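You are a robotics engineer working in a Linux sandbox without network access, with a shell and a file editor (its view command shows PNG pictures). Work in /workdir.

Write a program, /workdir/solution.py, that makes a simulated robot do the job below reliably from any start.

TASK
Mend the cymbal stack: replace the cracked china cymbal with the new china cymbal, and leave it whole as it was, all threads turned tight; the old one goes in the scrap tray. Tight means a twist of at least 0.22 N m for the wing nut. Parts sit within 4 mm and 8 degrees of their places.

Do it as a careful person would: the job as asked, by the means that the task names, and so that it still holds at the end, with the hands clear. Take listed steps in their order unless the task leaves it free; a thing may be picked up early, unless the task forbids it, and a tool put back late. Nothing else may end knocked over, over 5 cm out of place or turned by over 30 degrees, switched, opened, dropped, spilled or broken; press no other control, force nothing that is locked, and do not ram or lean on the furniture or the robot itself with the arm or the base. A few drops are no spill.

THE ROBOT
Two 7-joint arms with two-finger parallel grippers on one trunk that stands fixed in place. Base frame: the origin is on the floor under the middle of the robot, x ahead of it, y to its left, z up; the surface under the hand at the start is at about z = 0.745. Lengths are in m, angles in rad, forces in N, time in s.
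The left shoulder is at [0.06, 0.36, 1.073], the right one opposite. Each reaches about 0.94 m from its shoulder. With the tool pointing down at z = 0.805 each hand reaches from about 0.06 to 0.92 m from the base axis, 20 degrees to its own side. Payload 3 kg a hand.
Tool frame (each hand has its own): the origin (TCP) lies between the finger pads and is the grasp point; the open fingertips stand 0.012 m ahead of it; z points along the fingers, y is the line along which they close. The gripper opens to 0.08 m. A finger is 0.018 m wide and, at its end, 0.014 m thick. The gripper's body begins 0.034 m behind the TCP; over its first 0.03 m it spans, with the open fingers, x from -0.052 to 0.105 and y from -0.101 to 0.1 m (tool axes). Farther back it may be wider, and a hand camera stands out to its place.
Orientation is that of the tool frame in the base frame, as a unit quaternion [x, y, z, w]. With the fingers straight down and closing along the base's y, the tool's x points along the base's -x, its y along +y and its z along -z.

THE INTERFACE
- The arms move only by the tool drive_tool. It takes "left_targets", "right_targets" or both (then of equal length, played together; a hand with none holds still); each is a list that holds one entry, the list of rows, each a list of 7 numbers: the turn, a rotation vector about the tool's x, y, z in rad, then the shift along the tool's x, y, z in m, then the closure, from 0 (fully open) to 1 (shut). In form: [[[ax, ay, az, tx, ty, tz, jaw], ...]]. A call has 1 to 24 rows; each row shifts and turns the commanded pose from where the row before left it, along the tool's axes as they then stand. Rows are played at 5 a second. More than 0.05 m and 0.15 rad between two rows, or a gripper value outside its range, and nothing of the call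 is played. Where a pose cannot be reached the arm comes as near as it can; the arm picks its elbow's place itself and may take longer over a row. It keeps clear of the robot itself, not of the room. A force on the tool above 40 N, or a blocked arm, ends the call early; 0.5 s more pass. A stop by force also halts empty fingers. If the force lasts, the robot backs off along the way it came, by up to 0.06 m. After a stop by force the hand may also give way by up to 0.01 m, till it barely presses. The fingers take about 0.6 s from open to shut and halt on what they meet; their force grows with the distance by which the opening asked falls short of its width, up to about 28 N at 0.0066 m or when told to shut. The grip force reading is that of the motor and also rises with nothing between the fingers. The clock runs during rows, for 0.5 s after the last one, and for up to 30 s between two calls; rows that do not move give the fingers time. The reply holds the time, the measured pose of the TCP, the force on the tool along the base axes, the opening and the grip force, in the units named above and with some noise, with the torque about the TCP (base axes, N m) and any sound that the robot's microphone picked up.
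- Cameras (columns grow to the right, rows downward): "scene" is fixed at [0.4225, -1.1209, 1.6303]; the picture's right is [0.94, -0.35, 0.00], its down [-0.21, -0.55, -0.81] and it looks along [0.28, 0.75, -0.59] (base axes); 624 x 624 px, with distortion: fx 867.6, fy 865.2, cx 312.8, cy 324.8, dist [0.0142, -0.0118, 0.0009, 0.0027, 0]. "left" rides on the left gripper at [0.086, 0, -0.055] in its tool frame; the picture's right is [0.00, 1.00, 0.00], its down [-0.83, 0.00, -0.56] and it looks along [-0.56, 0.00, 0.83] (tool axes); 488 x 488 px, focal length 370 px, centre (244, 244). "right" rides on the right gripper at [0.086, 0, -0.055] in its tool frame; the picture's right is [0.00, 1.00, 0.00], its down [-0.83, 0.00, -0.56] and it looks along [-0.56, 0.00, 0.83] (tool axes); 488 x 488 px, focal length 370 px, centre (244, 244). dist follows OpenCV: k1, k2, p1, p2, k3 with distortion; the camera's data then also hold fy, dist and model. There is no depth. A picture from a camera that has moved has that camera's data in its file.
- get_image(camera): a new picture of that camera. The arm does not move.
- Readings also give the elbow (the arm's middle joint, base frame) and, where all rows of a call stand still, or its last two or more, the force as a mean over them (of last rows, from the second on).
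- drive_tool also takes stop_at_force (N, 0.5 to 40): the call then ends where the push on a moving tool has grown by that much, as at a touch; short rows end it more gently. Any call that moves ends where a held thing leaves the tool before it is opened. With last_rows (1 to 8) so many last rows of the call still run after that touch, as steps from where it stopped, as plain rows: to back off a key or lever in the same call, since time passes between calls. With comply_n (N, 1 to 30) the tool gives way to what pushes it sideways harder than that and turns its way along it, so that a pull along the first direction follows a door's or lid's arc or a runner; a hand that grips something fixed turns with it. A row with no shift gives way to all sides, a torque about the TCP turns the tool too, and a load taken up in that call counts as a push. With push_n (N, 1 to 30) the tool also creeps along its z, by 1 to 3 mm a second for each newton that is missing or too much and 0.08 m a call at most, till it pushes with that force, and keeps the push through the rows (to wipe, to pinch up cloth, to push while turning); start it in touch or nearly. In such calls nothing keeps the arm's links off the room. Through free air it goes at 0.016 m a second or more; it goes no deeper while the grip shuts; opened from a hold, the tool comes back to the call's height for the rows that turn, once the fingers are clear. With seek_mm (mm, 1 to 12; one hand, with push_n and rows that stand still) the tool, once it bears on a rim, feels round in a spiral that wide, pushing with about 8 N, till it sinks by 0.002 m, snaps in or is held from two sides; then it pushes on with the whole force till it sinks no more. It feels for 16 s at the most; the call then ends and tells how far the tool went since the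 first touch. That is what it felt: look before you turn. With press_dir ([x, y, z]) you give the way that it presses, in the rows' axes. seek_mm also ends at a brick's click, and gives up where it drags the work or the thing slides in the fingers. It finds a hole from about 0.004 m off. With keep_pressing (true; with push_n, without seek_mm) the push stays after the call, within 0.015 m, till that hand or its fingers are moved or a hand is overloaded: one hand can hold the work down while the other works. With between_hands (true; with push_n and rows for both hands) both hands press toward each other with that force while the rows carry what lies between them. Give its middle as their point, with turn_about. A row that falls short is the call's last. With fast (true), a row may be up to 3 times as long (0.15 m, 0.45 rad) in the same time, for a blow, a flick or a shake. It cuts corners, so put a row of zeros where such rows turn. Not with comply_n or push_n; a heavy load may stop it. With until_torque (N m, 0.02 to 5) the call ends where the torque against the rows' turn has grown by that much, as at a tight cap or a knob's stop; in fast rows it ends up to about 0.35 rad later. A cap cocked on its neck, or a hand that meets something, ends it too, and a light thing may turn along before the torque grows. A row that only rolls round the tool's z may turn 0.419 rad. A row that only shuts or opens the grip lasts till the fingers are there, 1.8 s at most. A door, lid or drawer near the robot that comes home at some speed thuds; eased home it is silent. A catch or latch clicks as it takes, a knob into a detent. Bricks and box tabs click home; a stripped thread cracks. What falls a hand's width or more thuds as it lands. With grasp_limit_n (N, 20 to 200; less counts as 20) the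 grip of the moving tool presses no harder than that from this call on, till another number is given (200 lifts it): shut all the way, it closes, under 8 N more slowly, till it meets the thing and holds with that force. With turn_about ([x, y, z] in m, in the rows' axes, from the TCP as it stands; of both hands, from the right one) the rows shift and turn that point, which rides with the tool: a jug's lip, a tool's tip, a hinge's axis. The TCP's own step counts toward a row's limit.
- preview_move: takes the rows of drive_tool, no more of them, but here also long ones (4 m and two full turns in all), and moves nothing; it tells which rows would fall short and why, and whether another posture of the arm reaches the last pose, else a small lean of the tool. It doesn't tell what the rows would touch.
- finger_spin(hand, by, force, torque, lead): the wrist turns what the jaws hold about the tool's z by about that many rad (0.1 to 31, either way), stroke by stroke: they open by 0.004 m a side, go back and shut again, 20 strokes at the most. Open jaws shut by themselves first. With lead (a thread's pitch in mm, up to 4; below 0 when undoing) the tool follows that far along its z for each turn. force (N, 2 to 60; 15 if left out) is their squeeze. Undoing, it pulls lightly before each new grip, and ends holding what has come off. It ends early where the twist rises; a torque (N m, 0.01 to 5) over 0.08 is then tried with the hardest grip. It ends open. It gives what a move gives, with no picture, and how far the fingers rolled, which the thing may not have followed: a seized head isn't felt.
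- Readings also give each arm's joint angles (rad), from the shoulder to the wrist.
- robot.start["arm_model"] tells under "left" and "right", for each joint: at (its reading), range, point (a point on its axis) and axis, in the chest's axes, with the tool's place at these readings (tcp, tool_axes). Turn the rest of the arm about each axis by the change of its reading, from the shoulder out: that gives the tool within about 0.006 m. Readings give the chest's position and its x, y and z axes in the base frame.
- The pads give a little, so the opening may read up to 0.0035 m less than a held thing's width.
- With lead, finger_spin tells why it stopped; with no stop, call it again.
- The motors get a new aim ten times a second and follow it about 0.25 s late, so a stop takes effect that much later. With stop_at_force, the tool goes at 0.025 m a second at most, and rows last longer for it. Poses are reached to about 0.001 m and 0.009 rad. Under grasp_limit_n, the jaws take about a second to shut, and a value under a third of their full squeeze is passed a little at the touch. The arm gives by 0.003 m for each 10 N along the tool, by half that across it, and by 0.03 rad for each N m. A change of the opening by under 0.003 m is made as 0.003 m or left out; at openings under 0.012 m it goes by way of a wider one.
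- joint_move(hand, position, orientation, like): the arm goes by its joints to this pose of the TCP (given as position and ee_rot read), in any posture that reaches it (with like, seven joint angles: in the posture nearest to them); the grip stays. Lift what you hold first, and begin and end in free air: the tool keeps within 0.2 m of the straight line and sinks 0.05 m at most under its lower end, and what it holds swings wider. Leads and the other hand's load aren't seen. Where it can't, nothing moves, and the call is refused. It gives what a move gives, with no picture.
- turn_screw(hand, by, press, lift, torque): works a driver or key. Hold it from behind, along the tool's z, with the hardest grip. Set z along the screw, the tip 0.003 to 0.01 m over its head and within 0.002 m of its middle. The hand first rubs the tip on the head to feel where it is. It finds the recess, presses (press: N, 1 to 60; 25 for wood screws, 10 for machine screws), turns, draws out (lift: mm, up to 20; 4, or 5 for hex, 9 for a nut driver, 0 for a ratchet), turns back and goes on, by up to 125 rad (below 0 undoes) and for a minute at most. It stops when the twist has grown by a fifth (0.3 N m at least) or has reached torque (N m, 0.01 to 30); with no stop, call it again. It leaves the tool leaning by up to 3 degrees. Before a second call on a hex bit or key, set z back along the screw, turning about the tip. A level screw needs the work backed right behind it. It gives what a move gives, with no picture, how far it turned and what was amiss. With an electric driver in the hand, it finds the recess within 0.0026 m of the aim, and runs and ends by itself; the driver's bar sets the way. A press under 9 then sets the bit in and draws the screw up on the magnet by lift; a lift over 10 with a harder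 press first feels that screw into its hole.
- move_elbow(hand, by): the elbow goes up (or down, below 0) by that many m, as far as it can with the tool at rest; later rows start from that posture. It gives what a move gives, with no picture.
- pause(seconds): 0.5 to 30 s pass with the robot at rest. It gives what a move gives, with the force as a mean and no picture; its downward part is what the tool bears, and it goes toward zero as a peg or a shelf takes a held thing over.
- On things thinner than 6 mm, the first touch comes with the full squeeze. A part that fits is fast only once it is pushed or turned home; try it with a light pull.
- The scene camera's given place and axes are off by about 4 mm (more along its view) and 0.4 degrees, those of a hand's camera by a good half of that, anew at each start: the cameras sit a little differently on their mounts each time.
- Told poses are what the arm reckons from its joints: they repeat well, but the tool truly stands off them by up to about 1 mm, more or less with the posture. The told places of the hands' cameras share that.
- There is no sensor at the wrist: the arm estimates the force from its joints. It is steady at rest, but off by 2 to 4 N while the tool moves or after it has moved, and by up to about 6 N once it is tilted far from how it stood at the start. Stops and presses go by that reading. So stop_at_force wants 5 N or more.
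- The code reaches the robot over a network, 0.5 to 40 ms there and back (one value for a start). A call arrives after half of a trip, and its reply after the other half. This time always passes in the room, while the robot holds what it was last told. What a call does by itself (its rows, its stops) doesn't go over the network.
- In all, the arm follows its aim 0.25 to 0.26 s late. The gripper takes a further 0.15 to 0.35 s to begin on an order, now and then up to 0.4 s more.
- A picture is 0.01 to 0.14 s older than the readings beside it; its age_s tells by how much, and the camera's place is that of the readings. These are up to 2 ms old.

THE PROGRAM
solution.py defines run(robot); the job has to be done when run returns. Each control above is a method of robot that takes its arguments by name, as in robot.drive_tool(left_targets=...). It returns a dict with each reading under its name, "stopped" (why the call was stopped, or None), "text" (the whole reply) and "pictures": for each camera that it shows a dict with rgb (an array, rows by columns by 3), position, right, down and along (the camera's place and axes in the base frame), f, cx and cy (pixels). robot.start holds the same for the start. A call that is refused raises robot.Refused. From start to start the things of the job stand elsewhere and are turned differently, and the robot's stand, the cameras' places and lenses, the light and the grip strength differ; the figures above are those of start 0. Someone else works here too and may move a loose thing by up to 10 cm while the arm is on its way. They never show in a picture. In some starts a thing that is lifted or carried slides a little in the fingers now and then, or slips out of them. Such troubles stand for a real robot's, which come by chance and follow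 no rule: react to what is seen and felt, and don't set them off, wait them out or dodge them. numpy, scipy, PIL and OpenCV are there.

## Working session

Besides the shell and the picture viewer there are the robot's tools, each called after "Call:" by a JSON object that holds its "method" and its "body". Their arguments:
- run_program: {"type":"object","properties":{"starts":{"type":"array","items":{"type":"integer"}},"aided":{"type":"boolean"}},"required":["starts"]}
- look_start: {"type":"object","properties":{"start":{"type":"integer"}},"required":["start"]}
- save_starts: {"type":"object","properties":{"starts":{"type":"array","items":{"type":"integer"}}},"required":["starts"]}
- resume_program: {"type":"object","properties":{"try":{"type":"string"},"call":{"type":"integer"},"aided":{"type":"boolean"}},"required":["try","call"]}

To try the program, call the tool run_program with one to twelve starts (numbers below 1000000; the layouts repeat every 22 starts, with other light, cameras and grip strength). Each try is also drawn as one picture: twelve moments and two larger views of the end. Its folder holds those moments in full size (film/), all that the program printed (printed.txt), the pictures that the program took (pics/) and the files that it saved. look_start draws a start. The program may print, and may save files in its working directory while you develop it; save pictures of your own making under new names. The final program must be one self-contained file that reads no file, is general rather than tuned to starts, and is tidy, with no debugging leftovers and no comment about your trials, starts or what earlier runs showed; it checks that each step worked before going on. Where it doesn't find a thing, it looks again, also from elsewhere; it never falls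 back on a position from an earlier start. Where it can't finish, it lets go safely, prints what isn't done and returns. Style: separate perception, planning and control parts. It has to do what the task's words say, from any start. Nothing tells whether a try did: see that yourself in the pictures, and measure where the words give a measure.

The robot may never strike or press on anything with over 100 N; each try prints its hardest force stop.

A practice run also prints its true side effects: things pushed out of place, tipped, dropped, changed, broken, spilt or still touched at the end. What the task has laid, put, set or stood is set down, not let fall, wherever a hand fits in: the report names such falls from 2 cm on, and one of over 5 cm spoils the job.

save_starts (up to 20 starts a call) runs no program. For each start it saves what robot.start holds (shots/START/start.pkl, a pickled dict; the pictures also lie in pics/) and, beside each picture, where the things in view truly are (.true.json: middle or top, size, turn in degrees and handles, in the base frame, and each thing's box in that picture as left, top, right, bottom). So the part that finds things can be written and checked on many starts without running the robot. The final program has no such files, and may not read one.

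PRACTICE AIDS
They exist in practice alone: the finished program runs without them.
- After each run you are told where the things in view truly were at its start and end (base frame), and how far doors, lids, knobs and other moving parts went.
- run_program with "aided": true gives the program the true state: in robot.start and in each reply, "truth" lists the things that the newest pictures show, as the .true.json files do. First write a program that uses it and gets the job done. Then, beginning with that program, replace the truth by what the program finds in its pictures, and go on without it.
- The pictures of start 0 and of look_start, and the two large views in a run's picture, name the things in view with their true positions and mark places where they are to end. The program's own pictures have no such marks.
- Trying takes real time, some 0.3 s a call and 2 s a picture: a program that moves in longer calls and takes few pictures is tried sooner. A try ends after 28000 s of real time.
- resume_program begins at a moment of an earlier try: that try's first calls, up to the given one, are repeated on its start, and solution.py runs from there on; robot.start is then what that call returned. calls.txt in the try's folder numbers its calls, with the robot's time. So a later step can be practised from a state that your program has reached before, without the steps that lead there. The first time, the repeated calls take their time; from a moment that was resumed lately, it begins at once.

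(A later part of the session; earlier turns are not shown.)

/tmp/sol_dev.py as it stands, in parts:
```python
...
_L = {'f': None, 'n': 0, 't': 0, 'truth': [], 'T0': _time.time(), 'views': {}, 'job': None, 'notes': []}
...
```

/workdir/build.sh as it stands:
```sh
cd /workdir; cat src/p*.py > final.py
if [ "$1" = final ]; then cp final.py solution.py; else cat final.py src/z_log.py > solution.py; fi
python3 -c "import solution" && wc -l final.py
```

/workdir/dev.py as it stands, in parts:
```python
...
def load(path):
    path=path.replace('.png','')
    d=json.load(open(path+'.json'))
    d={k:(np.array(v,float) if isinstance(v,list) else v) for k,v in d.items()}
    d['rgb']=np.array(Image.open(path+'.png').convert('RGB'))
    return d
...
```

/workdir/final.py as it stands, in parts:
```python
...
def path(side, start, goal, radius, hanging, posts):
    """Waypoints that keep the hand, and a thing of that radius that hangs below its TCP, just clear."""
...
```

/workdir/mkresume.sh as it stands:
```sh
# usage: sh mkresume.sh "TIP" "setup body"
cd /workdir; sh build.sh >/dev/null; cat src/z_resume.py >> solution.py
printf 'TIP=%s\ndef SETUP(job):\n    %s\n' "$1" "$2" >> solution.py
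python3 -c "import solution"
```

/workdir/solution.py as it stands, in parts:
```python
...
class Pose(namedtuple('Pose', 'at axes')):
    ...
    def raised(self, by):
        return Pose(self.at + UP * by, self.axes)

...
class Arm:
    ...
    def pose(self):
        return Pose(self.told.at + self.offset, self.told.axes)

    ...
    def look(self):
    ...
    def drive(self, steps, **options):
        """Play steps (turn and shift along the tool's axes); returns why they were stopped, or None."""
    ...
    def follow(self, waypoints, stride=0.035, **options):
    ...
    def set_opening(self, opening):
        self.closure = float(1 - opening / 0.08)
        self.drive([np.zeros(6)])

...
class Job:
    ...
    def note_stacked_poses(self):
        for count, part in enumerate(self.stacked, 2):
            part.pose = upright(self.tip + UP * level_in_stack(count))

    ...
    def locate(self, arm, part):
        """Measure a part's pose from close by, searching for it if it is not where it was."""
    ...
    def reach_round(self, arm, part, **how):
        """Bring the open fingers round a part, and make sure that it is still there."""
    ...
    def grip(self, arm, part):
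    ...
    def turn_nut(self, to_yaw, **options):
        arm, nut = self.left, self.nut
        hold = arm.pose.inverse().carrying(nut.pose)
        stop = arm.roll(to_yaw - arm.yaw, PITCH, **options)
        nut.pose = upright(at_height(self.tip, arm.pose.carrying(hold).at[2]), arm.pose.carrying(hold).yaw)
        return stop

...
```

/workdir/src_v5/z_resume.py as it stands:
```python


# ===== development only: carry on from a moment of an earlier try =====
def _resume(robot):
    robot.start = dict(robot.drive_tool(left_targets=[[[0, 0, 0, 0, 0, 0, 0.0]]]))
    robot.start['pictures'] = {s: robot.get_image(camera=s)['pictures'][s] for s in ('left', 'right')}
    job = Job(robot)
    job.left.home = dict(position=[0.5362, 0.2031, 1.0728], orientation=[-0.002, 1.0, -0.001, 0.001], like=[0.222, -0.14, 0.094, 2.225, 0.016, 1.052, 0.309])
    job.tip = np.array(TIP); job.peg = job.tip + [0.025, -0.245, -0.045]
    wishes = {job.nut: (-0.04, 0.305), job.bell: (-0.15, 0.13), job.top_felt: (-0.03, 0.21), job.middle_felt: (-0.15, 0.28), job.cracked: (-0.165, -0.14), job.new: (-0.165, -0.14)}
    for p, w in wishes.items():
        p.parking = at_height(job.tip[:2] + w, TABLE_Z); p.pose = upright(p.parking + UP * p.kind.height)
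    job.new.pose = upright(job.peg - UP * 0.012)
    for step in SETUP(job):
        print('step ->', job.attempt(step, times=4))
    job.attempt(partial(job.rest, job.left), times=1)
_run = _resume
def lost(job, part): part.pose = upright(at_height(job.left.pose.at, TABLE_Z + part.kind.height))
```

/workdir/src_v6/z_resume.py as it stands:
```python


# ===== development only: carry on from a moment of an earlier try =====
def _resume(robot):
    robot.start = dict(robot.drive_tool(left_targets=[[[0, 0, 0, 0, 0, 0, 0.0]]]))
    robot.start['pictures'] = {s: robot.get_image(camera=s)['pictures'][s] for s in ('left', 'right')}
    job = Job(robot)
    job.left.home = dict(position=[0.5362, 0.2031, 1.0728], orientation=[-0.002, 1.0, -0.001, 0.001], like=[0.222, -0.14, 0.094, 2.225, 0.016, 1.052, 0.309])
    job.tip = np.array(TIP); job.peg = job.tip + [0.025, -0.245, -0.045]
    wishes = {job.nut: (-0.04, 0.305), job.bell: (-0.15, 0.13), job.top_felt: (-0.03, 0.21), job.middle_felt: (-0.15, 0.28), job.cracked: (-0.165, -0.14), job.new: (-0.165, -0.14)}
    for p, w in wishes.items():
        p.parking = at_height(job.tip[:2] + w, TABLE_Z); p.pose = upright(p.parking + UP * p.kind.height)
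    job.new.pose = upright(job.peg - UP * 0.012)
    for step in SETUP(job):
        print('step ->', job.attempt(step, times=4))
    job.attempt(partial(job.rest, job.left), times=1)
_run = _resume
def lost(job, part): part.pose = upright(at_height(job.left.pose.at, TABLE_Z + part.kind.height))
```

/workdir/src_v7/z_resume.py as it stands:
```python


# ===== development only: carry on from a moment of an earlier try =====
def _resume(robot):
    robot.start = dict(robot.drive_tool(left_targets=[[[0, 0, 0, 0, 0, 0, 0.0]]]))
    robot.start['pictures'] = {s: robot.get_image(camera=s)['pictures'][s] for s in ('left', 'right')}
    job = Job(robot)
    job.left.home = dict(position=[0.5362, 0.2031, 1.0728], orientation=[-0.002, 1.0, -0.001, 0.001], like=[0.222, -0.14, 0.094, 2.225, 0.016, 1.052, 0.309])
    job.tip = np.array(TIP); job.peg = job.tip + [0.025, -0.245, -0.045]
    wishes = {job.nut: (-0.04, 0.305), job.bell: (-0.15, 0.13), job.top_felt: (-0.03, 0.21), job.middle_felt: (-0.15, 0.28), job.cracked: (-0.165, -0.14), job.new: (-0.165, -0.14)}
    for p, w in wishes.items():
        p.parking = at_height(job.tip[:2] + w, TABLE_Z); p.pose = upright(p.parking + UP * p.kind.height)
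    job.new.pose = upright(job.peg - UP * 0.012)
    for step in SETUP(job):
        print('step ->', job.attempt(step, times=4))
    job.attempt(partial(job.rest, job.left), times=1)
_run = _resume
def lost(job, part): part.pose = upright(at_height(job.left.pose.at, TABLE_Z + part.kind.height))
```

Call:
{"method": "run_program", "body": {"starts": [120,121,122,123,124,125,126,127,128,129,130,131]}}

```text
start 120: the program ran to its end; ended at 794 s after 582 calls; force stops 0; side effects: none; picture: runs/046_start120/film.png
truly, at the start (base frame, m): cymbal felt middle [0.785, 0.145, 0.845], turned -90.0 degrees; new china cymbal middle [0.81, -0.1, 0.796], turned -90.0 degrees; small bell cymbal middle [0.785, 0.145, 0.823], turned -90.0 degrees; wing nut middle [0.785, 0.145, 0.865], turned -90.0 degrees; cracked china cymbal middle [0.785, 0.145, 0.801], turned -90.0 degrees; scrap top [0.865, -0.327, 0.758], turned -90.0 degrees; cymbal kit board middle [0.85, -0.1, 0.783], turned -90.0 degrees
truly, at the end (base frame, m): cymbal felt middle [0.785, 0.145, 0.844], turned -91.0 degrees; new china cymbal middle [0.785, 0.143, 0.8], turned -90.0 degrees; small bell cymbal middle [0.785, 0.145, 0.822], turned -92.0 degrees; wing nut middle [0.785, 0.144, 0.864], turned -88.0 degrees; cracked china cymbal middle [0.864, -0.327, 0.773], turned -137.0 degrees; scrap top [0.865, -0.328, 0.758], turned -90.0 degrees; scrap tray middle [0.865, -0.328, 0.766], turned -90.0 degrees; table cymbal stand middle [0.785, 0.144, 0.81], turned -91.0 degrees; yellow band t-shirt middle [0.962, 0.408, 0.78], its own corners (two of the hem, then the upper outer ends) [[1.004, 0.434, 0.746], [0.964, 0.397, 0.746], [0.849, 0.435, 0.746], [0.932, 0.444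, 0.746]], the middle of its top edge [0.93, 0.429, 0.803], 16% lying open
The stack is mended, its nut bore 0.47 N m, and the cracked china is in the tray.

start 121: the program ran to its end; ended at 759 s after 529 calls; force stops 0; side effects: none; picture: runs/046_start121/film.png
truly, at the start (base frame, m): cymbal felt middle [0.785, 0.095, 0.845], turned -90.0 degrees; new china cymbal middle [0.81, -0.15, 0.796], turned -90.0 degrees; small bell cymbal middle [0.785, 0.095, 0.823], turned -90.0 degrees; wing nut middle [0.785, 0.095, 0.865], turned -90.0 degrees; cracked china cymbal middle [0.785, 0.095, 0.801], turned -90.0 degrees; scrap top [0.865, -0.377, 0.758], turned -90.0 degrees; cymbal kit board middle [0.85, -0.15, 0.783], turned -90.0 degrees; table cymbal stand middle [0.785, 0.095, 0.81], turned -90.0 degrees; scrap tray middle [0.865, -0.377, 0.766], turned -90.0 degrees
truly, at the end (base frame, m): cymbal felt middle [0.786, 0.095, 0.844], turned -93.0 degrees; new china cymbal middle [0.787, 0.095, 0.8], turned -95.0 degrees; small bell cymbal middle [0.787, 0.094, 0.822], turned -94.0 degrees; wing nut middle [0.786, 0.095, 0.864], turned 33.0 degrees; cracked china cymbal middle [0.863, -0.376, 0.773], turned -137.0 degrees; scrap top [0.865, -0.377, 0.758], turned -90.0 degrees; scrap tray middle [0.865, -0.377, 0.766], turned -90.0 degrees; table cymbal stand middle [0.786, 0.095, 0.81], turned -94.0 degrees; cymbal kit board middle [0.85, -0.15, 0.783], turned -90.0 degrees; yellow band t-shirt middle [0.962, 0.358, 0.78], its own corners (two of the hem, then the upper outer ends) [[1.004, 0.384, 0.746], [0.964, 0.347, 0.746], [0.849, 0.385, 0.746], [0.932, 0.394, 0.746]], the middle of its top edge [0.93, 0.379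, 0.803], 16% lying open
The stack is mended, its nut bore 0.51 N m, and the cracked china is in the tray.

start 122: the program ran to its end; ended at 745 s after 528 calls; force stops 0; side effects: none; picture: runs/046_start122/film.png
truly, at the start (base frame, m): cymbal felt middle [0.785, 0.095, 0.845], turned -90.0 degrees; new china cymbal middle [0.81, -0.15, 0.796], turned -90.0 degrees; small bell cymbal middle [0.785, 0.095, 0.823], turned -90.0 degrees; wing nut middle [0.785, 0.095, 0.865], turned -90.0 degrees; cracked china cymbal middle [0.785, 0.095, 0.801], turned -90.0 degrees; scrap top [0.865, -0.377, 0.758], turned -90.0 degrees; table cymbal stand middle [0.785, 0.095, 0.81], turned -90.0 degrees; cymbal kit board middle [0.85, -0.15, 0.783], turned -90.0 degrees
truly, at the end (base frame, m): cymbal felt middle [0.784, 0.094, 0.844], turned -89.0 degrees; new china cymbal middle [0.785, 0.094, 0.8], turned -91.0 degrees; small bell cymbal middle [0.785, 0.095, 0.822], turned -92.0 degrees; wing nut middle [0.785, 0.095, 0.864], turned -17.0 degrees; cracked china cymbal middle [0.864, -0.378, 0.773], turned -136.0 degrees; scrap top [0.865, -0.377, 0.758], turned -90.0 degrees; scrap tray middle [0.865, -0.377, 0.766], turned -90.0 degrees; table cymbal stand middle [0.785, 0.095, 0.81], turned -91.0 degrees; cymbal kit board middle [0.85, -0.15, 0.783], turned -90.0 degrees; yellow band t-shirt middle [0.962, 0.358, 0.78], its own corners (two of the hem, then the upper outer ends) [[1.004, 0.384, 0.746], [0.964, 0.347, 0.746], [0.849, 0.385, 0.746], [0.932, 0.394, 0.746]], the middle of its top edge [0.93, 0.379, 0.803], 16% lying open
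The stack is mended, its nut bore 0.34 N m, and the cracked china is in the tray.

start 123: the program ran to its end; ended at 836 s after 627 calls; force stops 0; side effects: none; picture: runs/046_start123/film.png
truly, at the start (base frame, m): cymbal felt middle [0.785, 0.095, 0.845], turned -90.0 degrees; new china cymbal middle [0.81, -0.15, 0.796], turned -90.0 degrees; small bell cymbal middle [0.785, 0.095, 0.823], turned -90.0 degrees; wing nut middle [0.785, 0.095, 0.865], turned -90.0 degrees; cracked china cymbal middle [0.785, 0.095, 0.801], turned -90.0 degrees; scrap top [0.865, -0.377, 0.758], turned -90.0 degrees; table cymbal stand middle [0.785, 0.095, 0.81], turned -90.0 degrees; cymbal kit board middle [0.85, -0.15, 0.783], turned -90.0 degrees
truly, at the end (base frame, m): cymbal felt middle [0.784, 0.096, 0.844], turned -90.0 degrees; new china cymbal middle [0.783, 0.095, 0.8], turned -92.0 degrees; small bell cymbal middle [0.785, 0.097, 0.822], turned -92.0 degrees; wing nut middle [0.784, 0.095, 0.864], turned -126.0 degrees; cracked china cymbal middle [0.864, -0.378, 0.773], turned -136.0 degrees; scrap top [0.865, -0.377, 0.758], turned -90.0 degrees; scrap tray middle [0.865, -0.377, 0.766], turned -90.0 degrees; table cymbal stand middle [0.784, 0.095, 0.81], turned -91.0 degrees; cymbal kit board middle [0.85, -0.15, 0.783], turned -90.0 degrees; yellow band t-shirt middle [0.962, 0.358, 0.78], its own corners (two of the hem, then the upper outer ends) [[1.004, 0.384, 0.746], [0.964, 0.347, 0.746], [0.849, 0.385, 0.746], [0.932, 0.394, 0.746]], the middle of its top edge [0.93, 0.379, 0.803], 16% lying open
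The stack is mended, its nut bore 0.35 N m, and the cracked china is in the tray.

start 124: the program ran to its end; ended at 919 s after 632 calls; force stops 0; side effects: none; picture: runs/046_start124/film.png
truly, at the start (base frame, m): cymbal felt middle [0.785, 0.195, 0.845], turned -90.0 degrees; new china cymbal middle [0.81, -0.05, 0.796], turned -90.0 degrees; small bell cymbal middle [0.785, 0.195, 0.823], turned -90.0 degrees; wing nut middle [0.785, 0.195, 0.865], turned -90.0 degrees; cracked china cymbal middle [0.785, 0.195, 0.801], turned -90.0 degrees; scrap top [0.865, -0.277, 0.758], turned -90.0 degrees; cymbal kit board middle [0.85, -0.05, 0.783], turned -90.0 degrees; table cymbal stand middle [0.785, 0.195, 0.81], turned -90.0 degrees; scrap tray middle [0.865, -0.277, 0.766], turned -90.0 degrees
truly, at the end (base frame, m): cymbal felt middle [0.785, 0.194, 0.844], turned -97.0 degrees; new china cymbal middle [0.785, 0.194, 0.799], turned -93.0 degrees; small bell cymbal middle [0.784, 0.195, 0.822], turned -93.0 degrees; wing nut middle [0.786, 0.194, 0.863], turned 163.0 degrees; cracked china cymbal middle [0.865, -0.277, 0.773], turned -136.0 degrees; scrap top [0.865, -0.277, 0.758], turned -90.0 degrees; table cymbal stand middle [0.786, 0.194, 0.81], turned -92.0 degrees; scrap tray middle [0.865, -0.277, 0.766], turned -90.0 degrees; yellow band t-shirt middle [0.962, 0.458, 0.78], its own corners (two of the hem, then the upper outer ends) [[1.004, 0.484, 0.746], [0.965, 0.447, 0.746], [0.849, 0.485, 0.746], [0.932, 0.494, 0.746]], the middle of its top edge [0.93, 0.479, 0.803], 16% lying open
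The stack is mended, its nut bore 0.43 N m, and the cracked china is in the tray.

start 125: the program ran to its end; ended at 802 s after 583 calls; force stops 0; side effects: none; picture: runs/046_start125/film.png
truly, at the start (base frame, m): cymbal felt middle [0.785, 0.095, 0.845], turned -90.0 degrees; new china cymbal middle [0.81, -0.15, 0.796], turned -90.0 degrees; small bell cymbal middle [0.785, 0.095, 0.823], turned -90.0 degrees; wing nut middle [0.785, 0.095, 0.865], turned -90.0 degrees; cracked china cymbal middle [0.785, 0.095, 0.801], turned -90.0 degrees; scrap top [0.865, -0.377, 0.758], turned -90.0 degrees; scrap tray middle [0.865, -0.377, 0.766], turned -90.0 degrees; table cymbal stand middle [0.785, 0.095, 0.81], turned -90.0 degrees; cymbal kit board middle [0.85, -0.15, 0.783], turned -90.0 degrees
truly, at the end (base frame, m): cymbal felt middle [0.784, 0.095, 0.844], turned -92.0 degrees; new china cymbal middle [0.784, 0.093, 0.8], turned -88.0 degrees; small bell cymbal middle [0.784, 0.095, 0.822], turned -92.0 degrees; wing nut middle [0.785, 0.095, 0.864], turned -58.0 degrees; cracked china cymbal middle [0.866, -0.378, 0.773], turned -136.0 degrees; scrap top [0.865, -0.377, 0.758], turned -90.0 degrees; scrap tray middle [0.865, -0.377, 0.766], turned -90.0 degrees; table cymbal stand middle [0.785, 0.095, 0.81], turned -91.0 degrees; cymbal kit board middle [0.85, -0.15, 0.783], turned -90.0 degrees; yellow band t-shirt middle [0.962, 0.358, 0.78], its own corners (two of the hem, then the upper outer ends) [[1.004, 0.384, 0.746], [0.964, 0.347, 0.746], [0.849, 0.385, 0.746], [0.932, 0.394, 0.746]], the middle of its top edge [0.93, 0.379, 0.803], 16% lying open
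The stack is mended, its nut bore 0.33 N m, and the cracked china is in the tray.

start 126: the program ran to its end; ended at 816 s after 585 calls; force stops 0; side effects: none; picture: runs/046_start126/film.png
truly, at the start (base frame, m): cymbal felt middle [0.785, 0.095, 0.845], turned -90.0 degrees; new china cymbal middle [0.81, -0.15, 0.796], turned -90.0 degrees; small bell cymbal middle [0.785, 0.095, 0.823], turned -90.0 degrees; wing nut middle [0.785, 0.095, 0.865], turned -90.0 degrees; cracked china cymbal middle [0.785, 0.095, 0.801], turned -90.0 degrees; scrap top [0.865, -0.377, 0.758], turned -90.0 degrees; table cymbal stand middle [0.785, 0.095, 0.81], turned -90.0 degrees; cymbal kit board middle [0.85, -0.15, 0.783], turned -90.0 degrees; yellow band t-shirt middle [0.962, 0.358, 0.78], its own corners (two of the hem, then the upper outer ends) [[1.004, 0.384, 0.746], [0.964, 0.347, 0.746], [0.849, 0.385, 0.746], [0.932, 0.394, 0.746]], the middle of its top edge [0.93, 0.379, 0.803], 16% lying open
truly, at the end (base frame, m): cymbal felt middle [0.782, 0.094, 0.844], turned -92.0 degrees; new china cymbal middle [0.783, 0.093, 0.799], turned -93.0 degrees; small bell cymbal middle [0.781, 0.094, 0.822], turned -87.0 degrees; wing nut middle [0.782, 0.095, 0.864], turned -157.0 degrees; cracked china cymbal middle [0.865, -0.376, 0.773], turned -136.0 degrees; scrap top [0.865, -0.377, 0.758], turned -90.0 degrees; scrap tray middle [0.865, -0.377, 0.766], turned -90.0 degrees; table cymbal stand middle [0.783, 0.095, 0.81], turned -92.0 degrees; cymbal kit board middle [0.849, -0.15, 0.783], turned -90.0 degrees; yellow band t-shirt middle [0.962, 0.358, 0.78], its own corners (two of the hem, then the upper outer ends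) [[1.004, 0.384, 0.746], [0.964, 0.347, 0.746], [0.849, 0.385, 0.746], [0.932, 0.394, 0.746]], the middle of its top edge [0.93, 0.379, 0.803], 16% lying open
The stack is mended, its nut bore 0.37 N m, and the cracked china is in the tray.

start 127: the program ran to its end; ended at 929 s after 675 calls; force stops 0; side effects: none; picture: runs/046_start127/film.png
truly, at the start (base frame, m): cymbal felt middle [0.785, 0.095, 0.845], turned -90.0 degrees; new china cymbal middle [0.81, -0.15, 0.796], turned -90.0 degrees; small bell cymbal middle [0.785, 0.095, 0.823], turned -90.0 degrees; wing nut middle [0.785, 0.095, 0.865], turned -90.0 degrees; cracked china cymbal middle [0.785, 0.095, 0.801], turned -90.0 degrees; scrap top [0.865, -0.377, 0.758], turned -90.0 degrees
truly, at the end (base frame, m): cymbal felt middle [0.786, 0.095, 0.844], turned -92.0 degrees; new china cymbal middle [0.785, 0.095, 0.799], turned -93.0 degrees; small bell cymbal middle [0.786, 0.096, 0.822], turned -93.0 degrees; wing nut middle [0.786, 0.095, 0.863], turned 171.0 degrees; cracked china cymbal middle [0.865, -0.376, 0.773], turned -123.0 degrees; scrap top [0.865, -0.377, 0.758], turned -90.0 degrees; scrap tray middle [0.865, -0.377, 0.766], turned -90.0 degrees; table cymbal stand middle [0.786, 0.095, 0.81], turned -92.0 degrees; cymbal kit board middle [0.85, -0.15, 0.783], turned -90.0 degrees; yellow band t-shirt middle [0.962, 0.358, 0.78], its own corners (two of the hem, then the upper outer ends) [[1.004, 0.384, 0.746], [0.964, 0.347, 0.746], [0.849, 0.385, 0.746], [0.932, 0.394, 0.746]], the middle of its top edge [0.93, 0.379, 0.803], 16% lying open
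The stack is mended, its nut bore 0.34 N m, and the cracked china is in the tray.

start 128: the program ran to its end; ended at 807 s after 592 calls; force stops 0; side effects: none; picture: runs/046_start128/film.png
truly, at the start (base frame, m): cymbal felt middle [0.785, 0.095, 0.845], turned -90.0 degrees; new china cymbal middle [0.81, -0.15, 0.796], turned -90.0 degrees; small bell cymbal middle [0.785, 0.095, 0.823], turned -90.0 degrees; wing nut middle [0.785, 0.095, 0.865], turned -90.0 degrees; cracked china cymbal middle [0.785, 0.095, 0.801], turned -90.0 degrees; scrap top [0.865, -0.377, 0.758], turned -90.0 degrees; table cymbal stand middle [0.785, 0.095, 0.81], turned -90.0 degrees
truly, at the end (base frame, m): cymbal felt middle [0.784, 0.094, 0.844], turned -91.0 degrees; new china cymbal middle [0.785, 0.093, 0.8], turned -91.0 degrees; small bell cymbal middle [0.784, 0.093, 0.822], turned -93.0 degrees; wing nut middle [0.785, 0.095, 0.864], turned -126.0 degrees; cracked china cymbal middle [0.866, -0.377, 0.773], turned -132.0 degrees; scrap top [0.865, -0.377, 0.758], turned -90.0 degrees; scrap tray middle [0.865, -0.377, 0.766], turned -90.0 degrees; table cymbal stand middle [0.785, 0.095, 0.81], turned -93.0 degrees; cymbal kit board middle [0.85, -0.15, 0.783], turned -90.0 degrees; yellow band t-shirt middle [0.962, 0.358, 0.78], its own corners (two of the hem, then the upper outer ends) [[1.004, 0.384, 0.746], [0.964, 0.347, 0.746], [0.849, 0.385, 0.746], [0.932, 0.394, 0.746]], the middle of its top edge [0.93, 0.379, 0.803], 16% lying open
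The stack is mended, its nut bore 0.48 N m, and the cracked china is in the tray.

start 129: the program ran to its end; ended at 809 s after 602 calls; force stops 0; side effects: none; picture: runs/046_start129/film.png
truly, at the start (base frame, m): cymbal felt middle [0.785, 0.095, 0.845], turned -90.0 degrees; new china cymbal middle [0.81, -0.15, 0.796], turned -90.0 degrees; small bell cymbal middle [0.785, 0.095, 0.823], turned -90.0 degrees; wing nut middle [0.785, 0.095, 0.865], turned -90.0 degrees; cracked china cymbal middle [0.785, 0.095, 0.801], turned -90.0 degrees; scrap top [0.865, -0.377, 0.758], turned -90.0 degrees; table cymbal stand middle [0.785, 0.095, 0.81], turned -90.0 degrees
truly, at the end (base frame, m): cymbal felt middle [0.786, 0.094, 0.844], turned -89.0 degrees; new china cymbal middle [0.787, 0.094, 0.8], turned -93.0 degrees; small bell cymbal middle [0.786, 0.093, 0.822], turned -93.0 degrees; wing nut middle [0.785, 0.095, 0.864], turned -137.0 degrees; cracked china cymbal middle [0.864, -0.377, 0.773], turned -137.0 degrees; scrap top [0.865, -0.377, 0.758], turned -90.0 degrees; scrap tray middle [0.865, -0.377, 0.766], turned -90.0 degrees; table cymbal stand middle [0.785, 0.095, 0.81], turned -92.0 degrees; cymbal kit board middle [0.85, -0.15, 0.783], turned -90.0 degrees; yellow band t-shirt middle [0.962, 0.358, 0.78], its own corners (two of the hem, then the upper outer ends) [[1.004, 0.384, 0.746], [0.964, 0.347, 0.746], [0.849, 0.385, 0.746], [0.932, 0.394, 0.746]], the middle of its top edge [0.93, 0.379, 0.803], 16% lying open
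The stack is mended, its nut bore 0.39 N m, and the cracked china is in the tray.

start 130: the program ran to its end; ended at 893 s after 632 calls; force stops 0; side effects: none; picture: runs/046_start130/film.png
truly, at the start (base frame, m): cymbal felt middle [0.785, 0.195, 0.845], turned -90.0 degrees; new china cymbal middle [0.81, -0.05, 0.796], turned -90.0 degrees; small bell cymbal middle [0.785, 0.195, 0.823], turned -90.0 degrees; wing nut middle [0.785, 0.195, 0.865], turned -90.0 degrees; cracked china cymbal middle [0.785, 0.195, 0.801], turned -90.0 degrees; scrap top [0.865, -0.277, 0.758], turned -90.0 degrees; cymbal kit board middle [0.85, -0.05, 0.783], turned -90.0 degrees; table cymbal stand middle [0.785, 0.195, 0.81], turned -90.0 degrees
truly, at the end (base frame, m): cymbal felt middle [0.785, 0.194, 0.844], turned -96.0 degrees; new china cymbal middle [0.785, 0.193, 0.799], turned -97.0 degrees; small bell cymbal middle [0.784, 0.193, 0.822], turned -93.0 degrees; wing nut middle [0.785, 0.195, 0.863], turned 145.0 degrees; cracked china cymbal middle [0.865, -0.276, 0.773], turned -137.0 degrees; scrap top [0.865, -0.277, 0.758], turned -90.0 degrees; table cymbal stand middle [0.785, 0.195, 0.81], turned -92.0 degrees; scrap tray middle [0.865, -0.277, 0.766], turned -90.0 degrees; yellow band t-shirt middle [0.962, 0.458, 0.78], its own corners (two of the hem, then the upper outer ends) [[1.004, 0.485, 0.746], [0.964, 0.448, 0.746], [0.849, 0.485, 0.746], [0.932, 0.494, 0.746]], the middle of its top edge [0.93, 0.479, 0.803], 16% lying open
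The stack is mended, its nut bore 0.50 N m, and the cracked china is in the tray.

start 131: the program ran to its end; ended at 861 s after 594 calls; force stops 0; side effects: none; picture: runs/046_start131/film.png
truly, at the start (base frame, m): cymbal felt middle [0.785, 0.145, 0.845], turned -90.0 degrees; new china cymbal middle [0.81, -0.1, 0.796], turned -90.0 degrees; small bell cymbal middle [0.785, 0.145, 0.823], turned -90.0 degrees; wing nut middle [0.785, 0.145, 0.865], turned -90.0 degrees; cracked china cymbal middle [0.785, 0.145, 0.801], turned -90.0 degrees; scrap top [0.865, -0.327, 0.758], turned -90.0 degrees; scrap tray middle [0.865, -0.327, 0.766], turned -90.0 degrees; cymbal kit board middle [0.85, -0.1, 0.783], turned -90.0 degrees; table cymbal stand middle [0.785, 0.145, 0.81], turned -90.0 degrees
truly, at the end (base frame, m): cymbal felt middle [0.784, 0.145, 0.844], turned -59.0 degrees; new china cymbal middle [0.783, 0.144, 0.799], turned -92.0 degrees; small bell cymbal middle [0.783, 0.145, 0.822], turned -92.0 degrees; wing nut middle [0.784, 0.145, 0.864], turned -167.0 degrees; cracked china cymbal middle [0.863, -0.325, 0.773], turned -134.0 degrees; scrap top [0.865, -0.327, 0.758], turned -90.0 degrees; scrap tray middle [0.865, -0.327, 0.766], turned -90.0 degrees; table cymbal stand middle [0.784, 0.145, 0.81], turned -91.0 degrees
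The stack is mended, its nut bore 0.46 N m, and the cracked china is in the tray.
```

```bash
cd /workdir; cp solution.py solution_final.py; ls runs/046_start120 runs/046_start120/film; head -3 runs/046_start124/calls.txt | cut -c1-200; grep -c -i -E "left the tool|thud" runs/046_start*/calls.txt; for s in 120 121 122 123 124 125 126 127 128 129 130 131; do echo $s $(ls runs/046_start$s/pics/*.png | wc -l); done | tr '\n' ';'
```

```text
runs/046_start120:
calls.txt
film
film.png
pics
printed.txt
solution.py

runs/046_start120/film:
00_0s.png
01_39s.png
02_62s.png
03_98s.png
04_139s.png
05_197s.png
06_246s.png
07_344s.png
08_479s.png
09_625s.png
10_694s.png
11_794s.png
1 5.5 s drive_tool
2 7.4 s drive_tool
3 7.5 s get_image
runs/046_start120/calls.txt:0
runs/046_start121/calls.txt:0
runs/046_start122/calls.txt:0
runs/046_start123/calls.txt:0
runs/046_start124/calls.txt:0
runs/046_start125/calls.txt:0
runs/046_start126/calls.txt:0
runs/046_start127/calls.txt:0
runs/046_start128/calls.txt:0
runs/046_start129/calls.txt:0
runs/046_start130/calls.txt:0
runs/046_start131/calls.txt:0
120 123;121 122;122 122;123 123;124 130;125 128;126 130;127 137;128 124;129 121;130 133;131 136;
```

View /workdir/runs/046_start124/film.png

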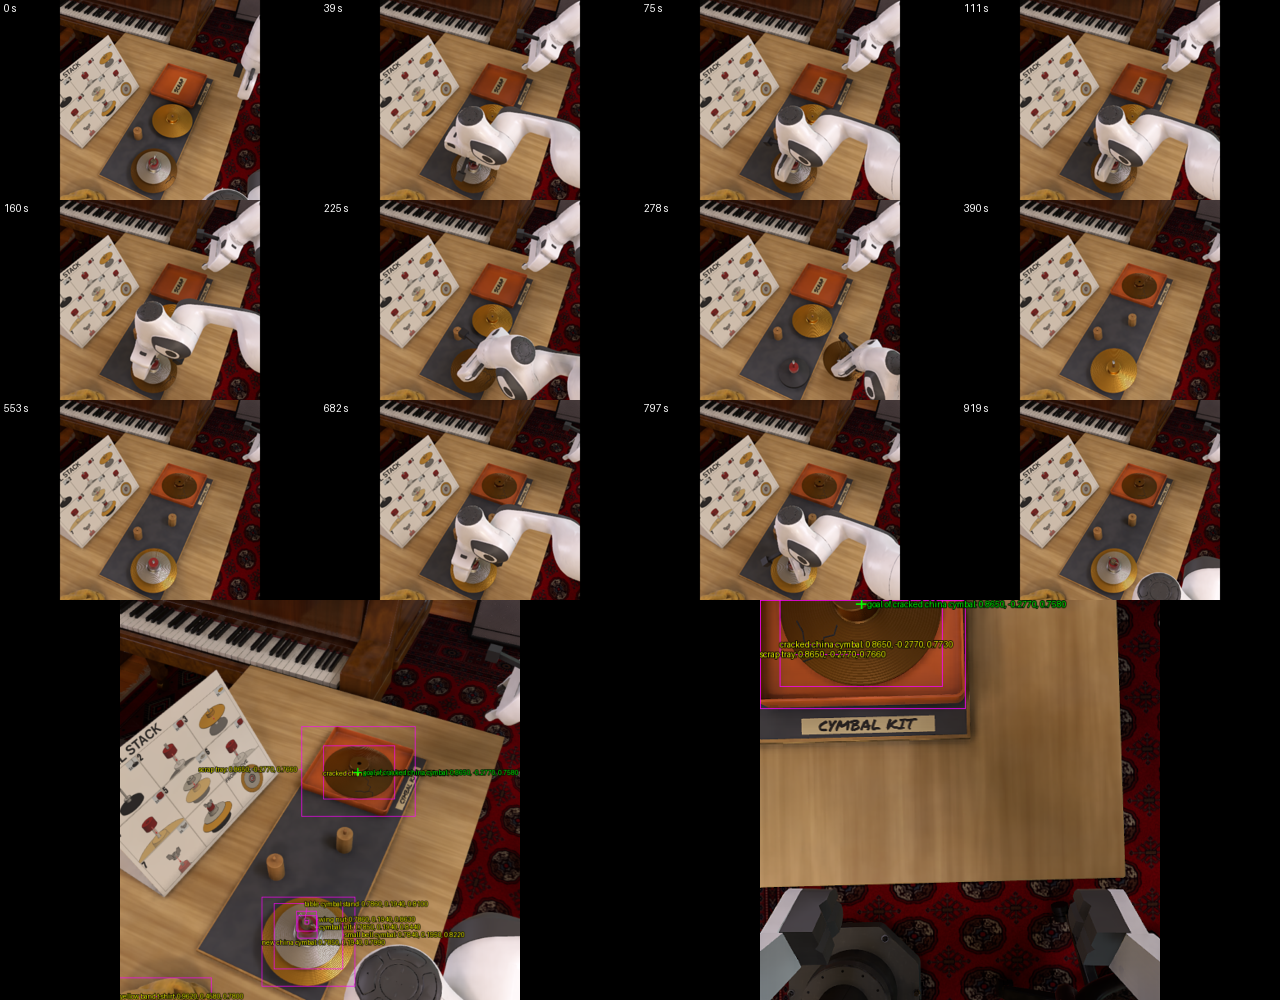

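```bash
cd /workdir; cat > t1.py <<'EOF'
import glob,json,os,numpy as np
from PIL import Image,ImageDraw
sel=[]
for s in range(120,132):
    fs=sorted([f for f in glob.glob(f'runs/046_start{s}/pics/*.json') if '/000_' not in f and 'true' not in f],key=lambda f:int(os.path.basename(f).split('_')[0]))
    hi=[(i,f) for i,f in enumerate(fs) if json.load(open(f))['position'][2]>1.08]
    L=[(i,f) for i,f in hi if 'left' in f]; R=[(i,f) for i,f in hi if 'right' in f]
    print(s,len(fs),'left',[i for i,_ in L],'right',[i for i,_ in R])
    extra=[i for i,_ in L if i>12]+[i for i,_ in R[4:]]
    last=-9
    for i in sorted(extra):
        if i-last>4: sel.append((s,i,fs))
        last=i
W=200; im=Image.new('RGB',(W*5,W*len(sel)))
for r,(s,i,fs) in enumerate(sel):
    for c,j in enumerate(range(i-4,i+1)):
        p=Image.open(fs[j][:-5]+'.png').resize((W,W)); ImageDraw.Draw(p).text((3,3),f'{s}:{j}',fill=(0,255,0)); im.paste(p,(c*W,r*W))
im.save('m1.png'); print(len(sel))
EOF
python3 t1.py
```

```text
120 120 left [0, 2, 3] right [4, 5, 48, 55]
121 119 left [0, 2, 3] right [4, 5, 48, 55]
122 119 left [0, 2, 3] right [4, 5, 48, 55]
123 120 left [0, 2, 3] right [4, 5, 48, 55]
124 127 left [0, 2, 3, 99] right [4, 5, 48, 55]
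125 125 left [0, 2, 3] right [4, 5, 48, 55, 61]
126 127 left [0, 2, 3] right [4, 5, 50, 57]
127 134 left [0, 2, 3, 75] right [4, 5, 48, 55]
128 121 left [0, 2, 3] right [4, 5, 48, 55]
129 118 left [0, 2, 3] right [4, 5, 48, 55]
130 130 left [0, 2, 3, 101] right [4, 5, 48, 55]
131 133 left [0, 2, 3, 75, 98] right [4, 5, 48, 55]
6
```

View /workdir/m1.png

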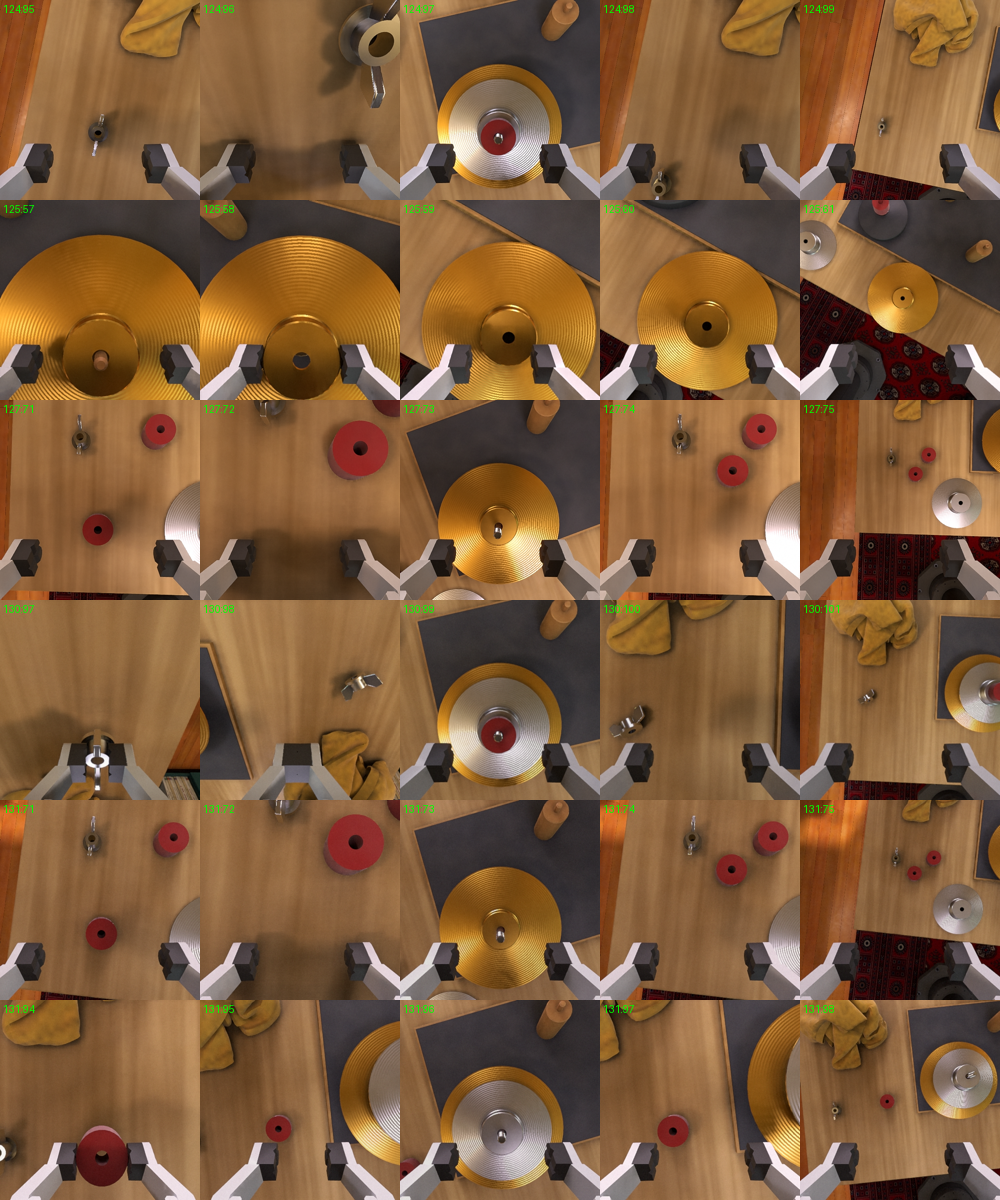

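```bash
cd /workdir; cat > t1.py <<'EOF'
import glob,json,os,numpy as np
from PIL import Image,ImageDraw
def pics(s): return sorted([f for f in glob.glob(f'runs/046_start{s}/pics/*.json') if '/000_' not in f and 'true' not in f],key=lambda f:int(os.path.basename(f).split('_')[0]))
fs=pics(126); W=130; im=Image.new('RGB',(W*11,W*4))
for n,j in enumerate(range(6,50)):
    p=Image.open(fs[j][:-5]+'.png').resize((W,W)); ImageDraw.Draw(p).text((3,3),f'{j}',fill=(0,255,0)); im.paste(p,(n%11*W,n//11*W))
im.save('m1.png')
EOF
python3 t1.py
sh mkresume.sh "[0.785,0.095,0.867]" "return measure(job)"; cat >> solution.py <<'EOF'
def measure(job):
    arm, nut = job.left, job.nut
    job.stacked = [job.new, job.middle_felt, job.bell, job.top_felt, job.nut]; job.note_stacked_poses()
    def mean(n=12):
        v = []
        for _ in range(n): arm.drive([np.zeros(6)]); v.append(arm.twist)
        return np.mean(v), np.std(v)
    def truth():
        arm.look(); return [(t['name'][:5], t['yaw']) for t in _L['truth'] if 'wing' in t['name'] or 'stand' in t['name']]
    job.locate(arm, nut); job.reach_round(arm, nut)
    print('open', '%.3f %.3f' % mean(), truth())
    job.grip(arm, nut); y0 = arm.yaw
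    print('gripped', '%.3f %.3f' % mean(), truth())
    for i in range(12):
        job.turn_nut(arm.yaw - 0.03)
        print('hand %.1f deg' % np.degrees(y0 - arm.yaw), '%.3f %.3f' % mean(8), truth())
    arm.set_opening(0.058)
    print('open', '%.3f %.3f' % mean(), truth())
    arm.follow([arm.pose.raised(0.06)])
    return []
EOF
python3 -c "import solution"
```

```text
(no output)
```

View /workdir/m1.png

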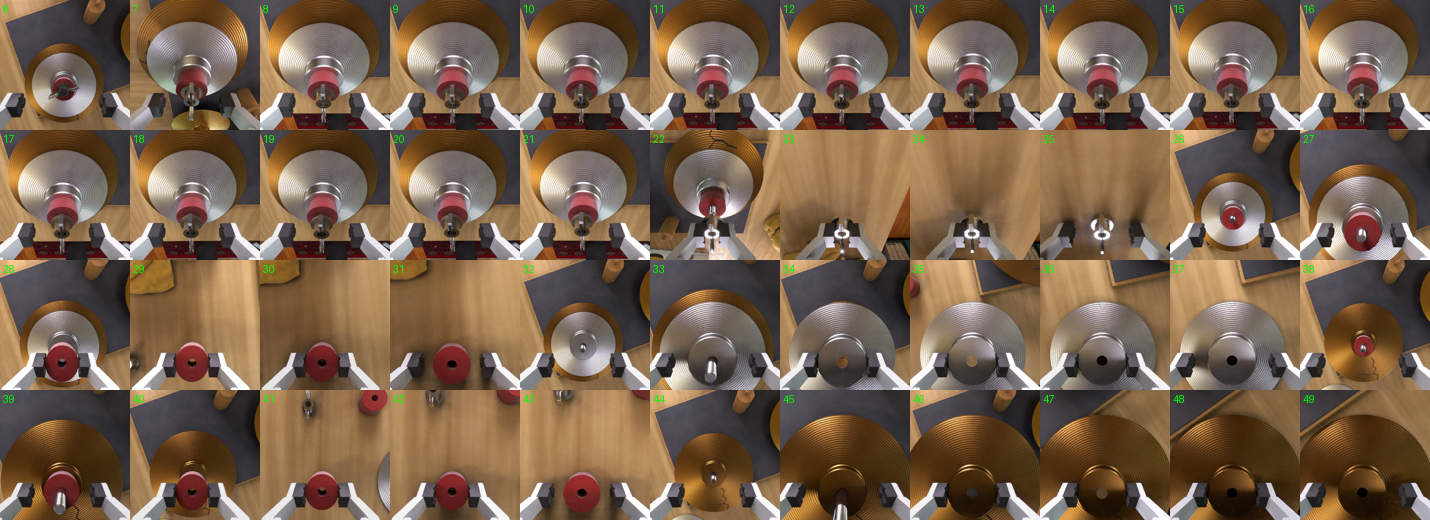

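Call:
{"method": "resume_program", "body": {"try": "046_start125", "call": 583, "aided": true}}

```text
start 125: the program ran to its end; ended at 934 s after 175 calls; force stops 0; side effects: none; picture: runs/047_start125/film.png
truly, at the start (base frame, m): cymbal felt middle [0.785, 0.095, 0.845], turned -90.0 degrees; new china cymbal middle [0.81, -0.15, 0.796], turned -90.0 degrees; small bell cymbal middle [0.785, 0.095, 0.823], turned -90.0 degrees; wing nut middle [0.785, 0.095, 0.865], turned -90.0 degrees; cracked china cymbal middle [0.785, 0.095, 0.801], turned -90.0 degrees; scrap top [0.865, -0.377, 0.758], turned -90.0 degrees; scrap tray middle [0.865, -0.377, 0.766], turned -90.0 degrees; table cymbal stand middle [0.785, 0.095, 0.81], turned -90.0 degrees; cymbal kit board middle [0.85, -0.15, 0.783], turned -90.0 degrees
truly, at the end (base frame, m): cymbal felt middle [0.784, 0.095, 0.844], turned -94.0 degrees; new china cymbal middle [0.784, 0.093, 0.8], turned -89.0 degrees; small bell cymbal middle [0.784, 0.095, 0.822], turned -93.0 degrees; wing nut middle [0.785, 0.095, 0.864], turned -65.0 degrees; cracked china cymbal middle [0.866, -0.378, 0.773], turned -136.0 degrees; scrap top [0.865, -0.377, 0.758], turned -90.0 degrees; scrap tray middle [0.865, -0.377, 0.766], turned -90.0 degrees; table cymbal stand middle [0.785, 0.094, 0.81], turned -92.0 degrees; cymbal kit board middle [0.85, -0.15, 0.783], turned -90.0 degrees; yellow band t-shirt middle [0.962, 0.358, 0.78], its own corners (two of the hem, then the upper outer ends) [[1.004, 0.384, 0.746], [0.964, 0.347, 0.746], [0.849, 0.385, 0.746], [0.932, 0.394, 0.746]], the middle of its top edge [0.93, 0.379, 0.803], 16% lying open
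open 0.032 0.004 [('wing ', -58.0), ('table', -91.0)]
gripped 0.038 0.009 [('wing ', -58.0), ('table', -91.0)]
hand 1.2 deg 0.229 0.048 [('wing ', -58.0), ('table', -91.0)]
hand 3.1 deg 0.226 0.021 [('wing ', -59.0), ('table', -91.0)]
hand 4.6 deg 0.321 0.026 [('wing ', -59.0), ('table', -92.0)]
hand 6.7 deg 0.182 0.016 [('wing ', -59.0), ('table', -92.0)]
hand 8.5 deg 0.208 0.020 [('wing ', -59.0), ('table', -92.0)]
hand 10.1 deg 0.039 0.018 [('wing ', -60.0), ('table', -92.0)]
hand 11.9 deg 0.165 0.019 [('wing ', -60.0), ('table', -92.0)]
hand 13.6 deg 0.140 0.024 [('wing ', -60.0), ('table', -92.0)]
hand 15.7 deg 0.143 0.004 [('wing ', -60.0), ('table', -92.0)]
hand 17.4 deg 0.119 0.006 [('wing ', -62.0), ('table', -92.0)]
hand 18.9 deg 0.149 0.011 [('wing ', -63.0), ('table', -92.0)]
hand 20.7 deg 0.098 0.007 [('wing ', -65.0), ('table', -92.0)]
open 0.141 0.003 [('wing ', -65.0), ('table', -92.0)]
calls 175 sim 933.7 real 1554
```

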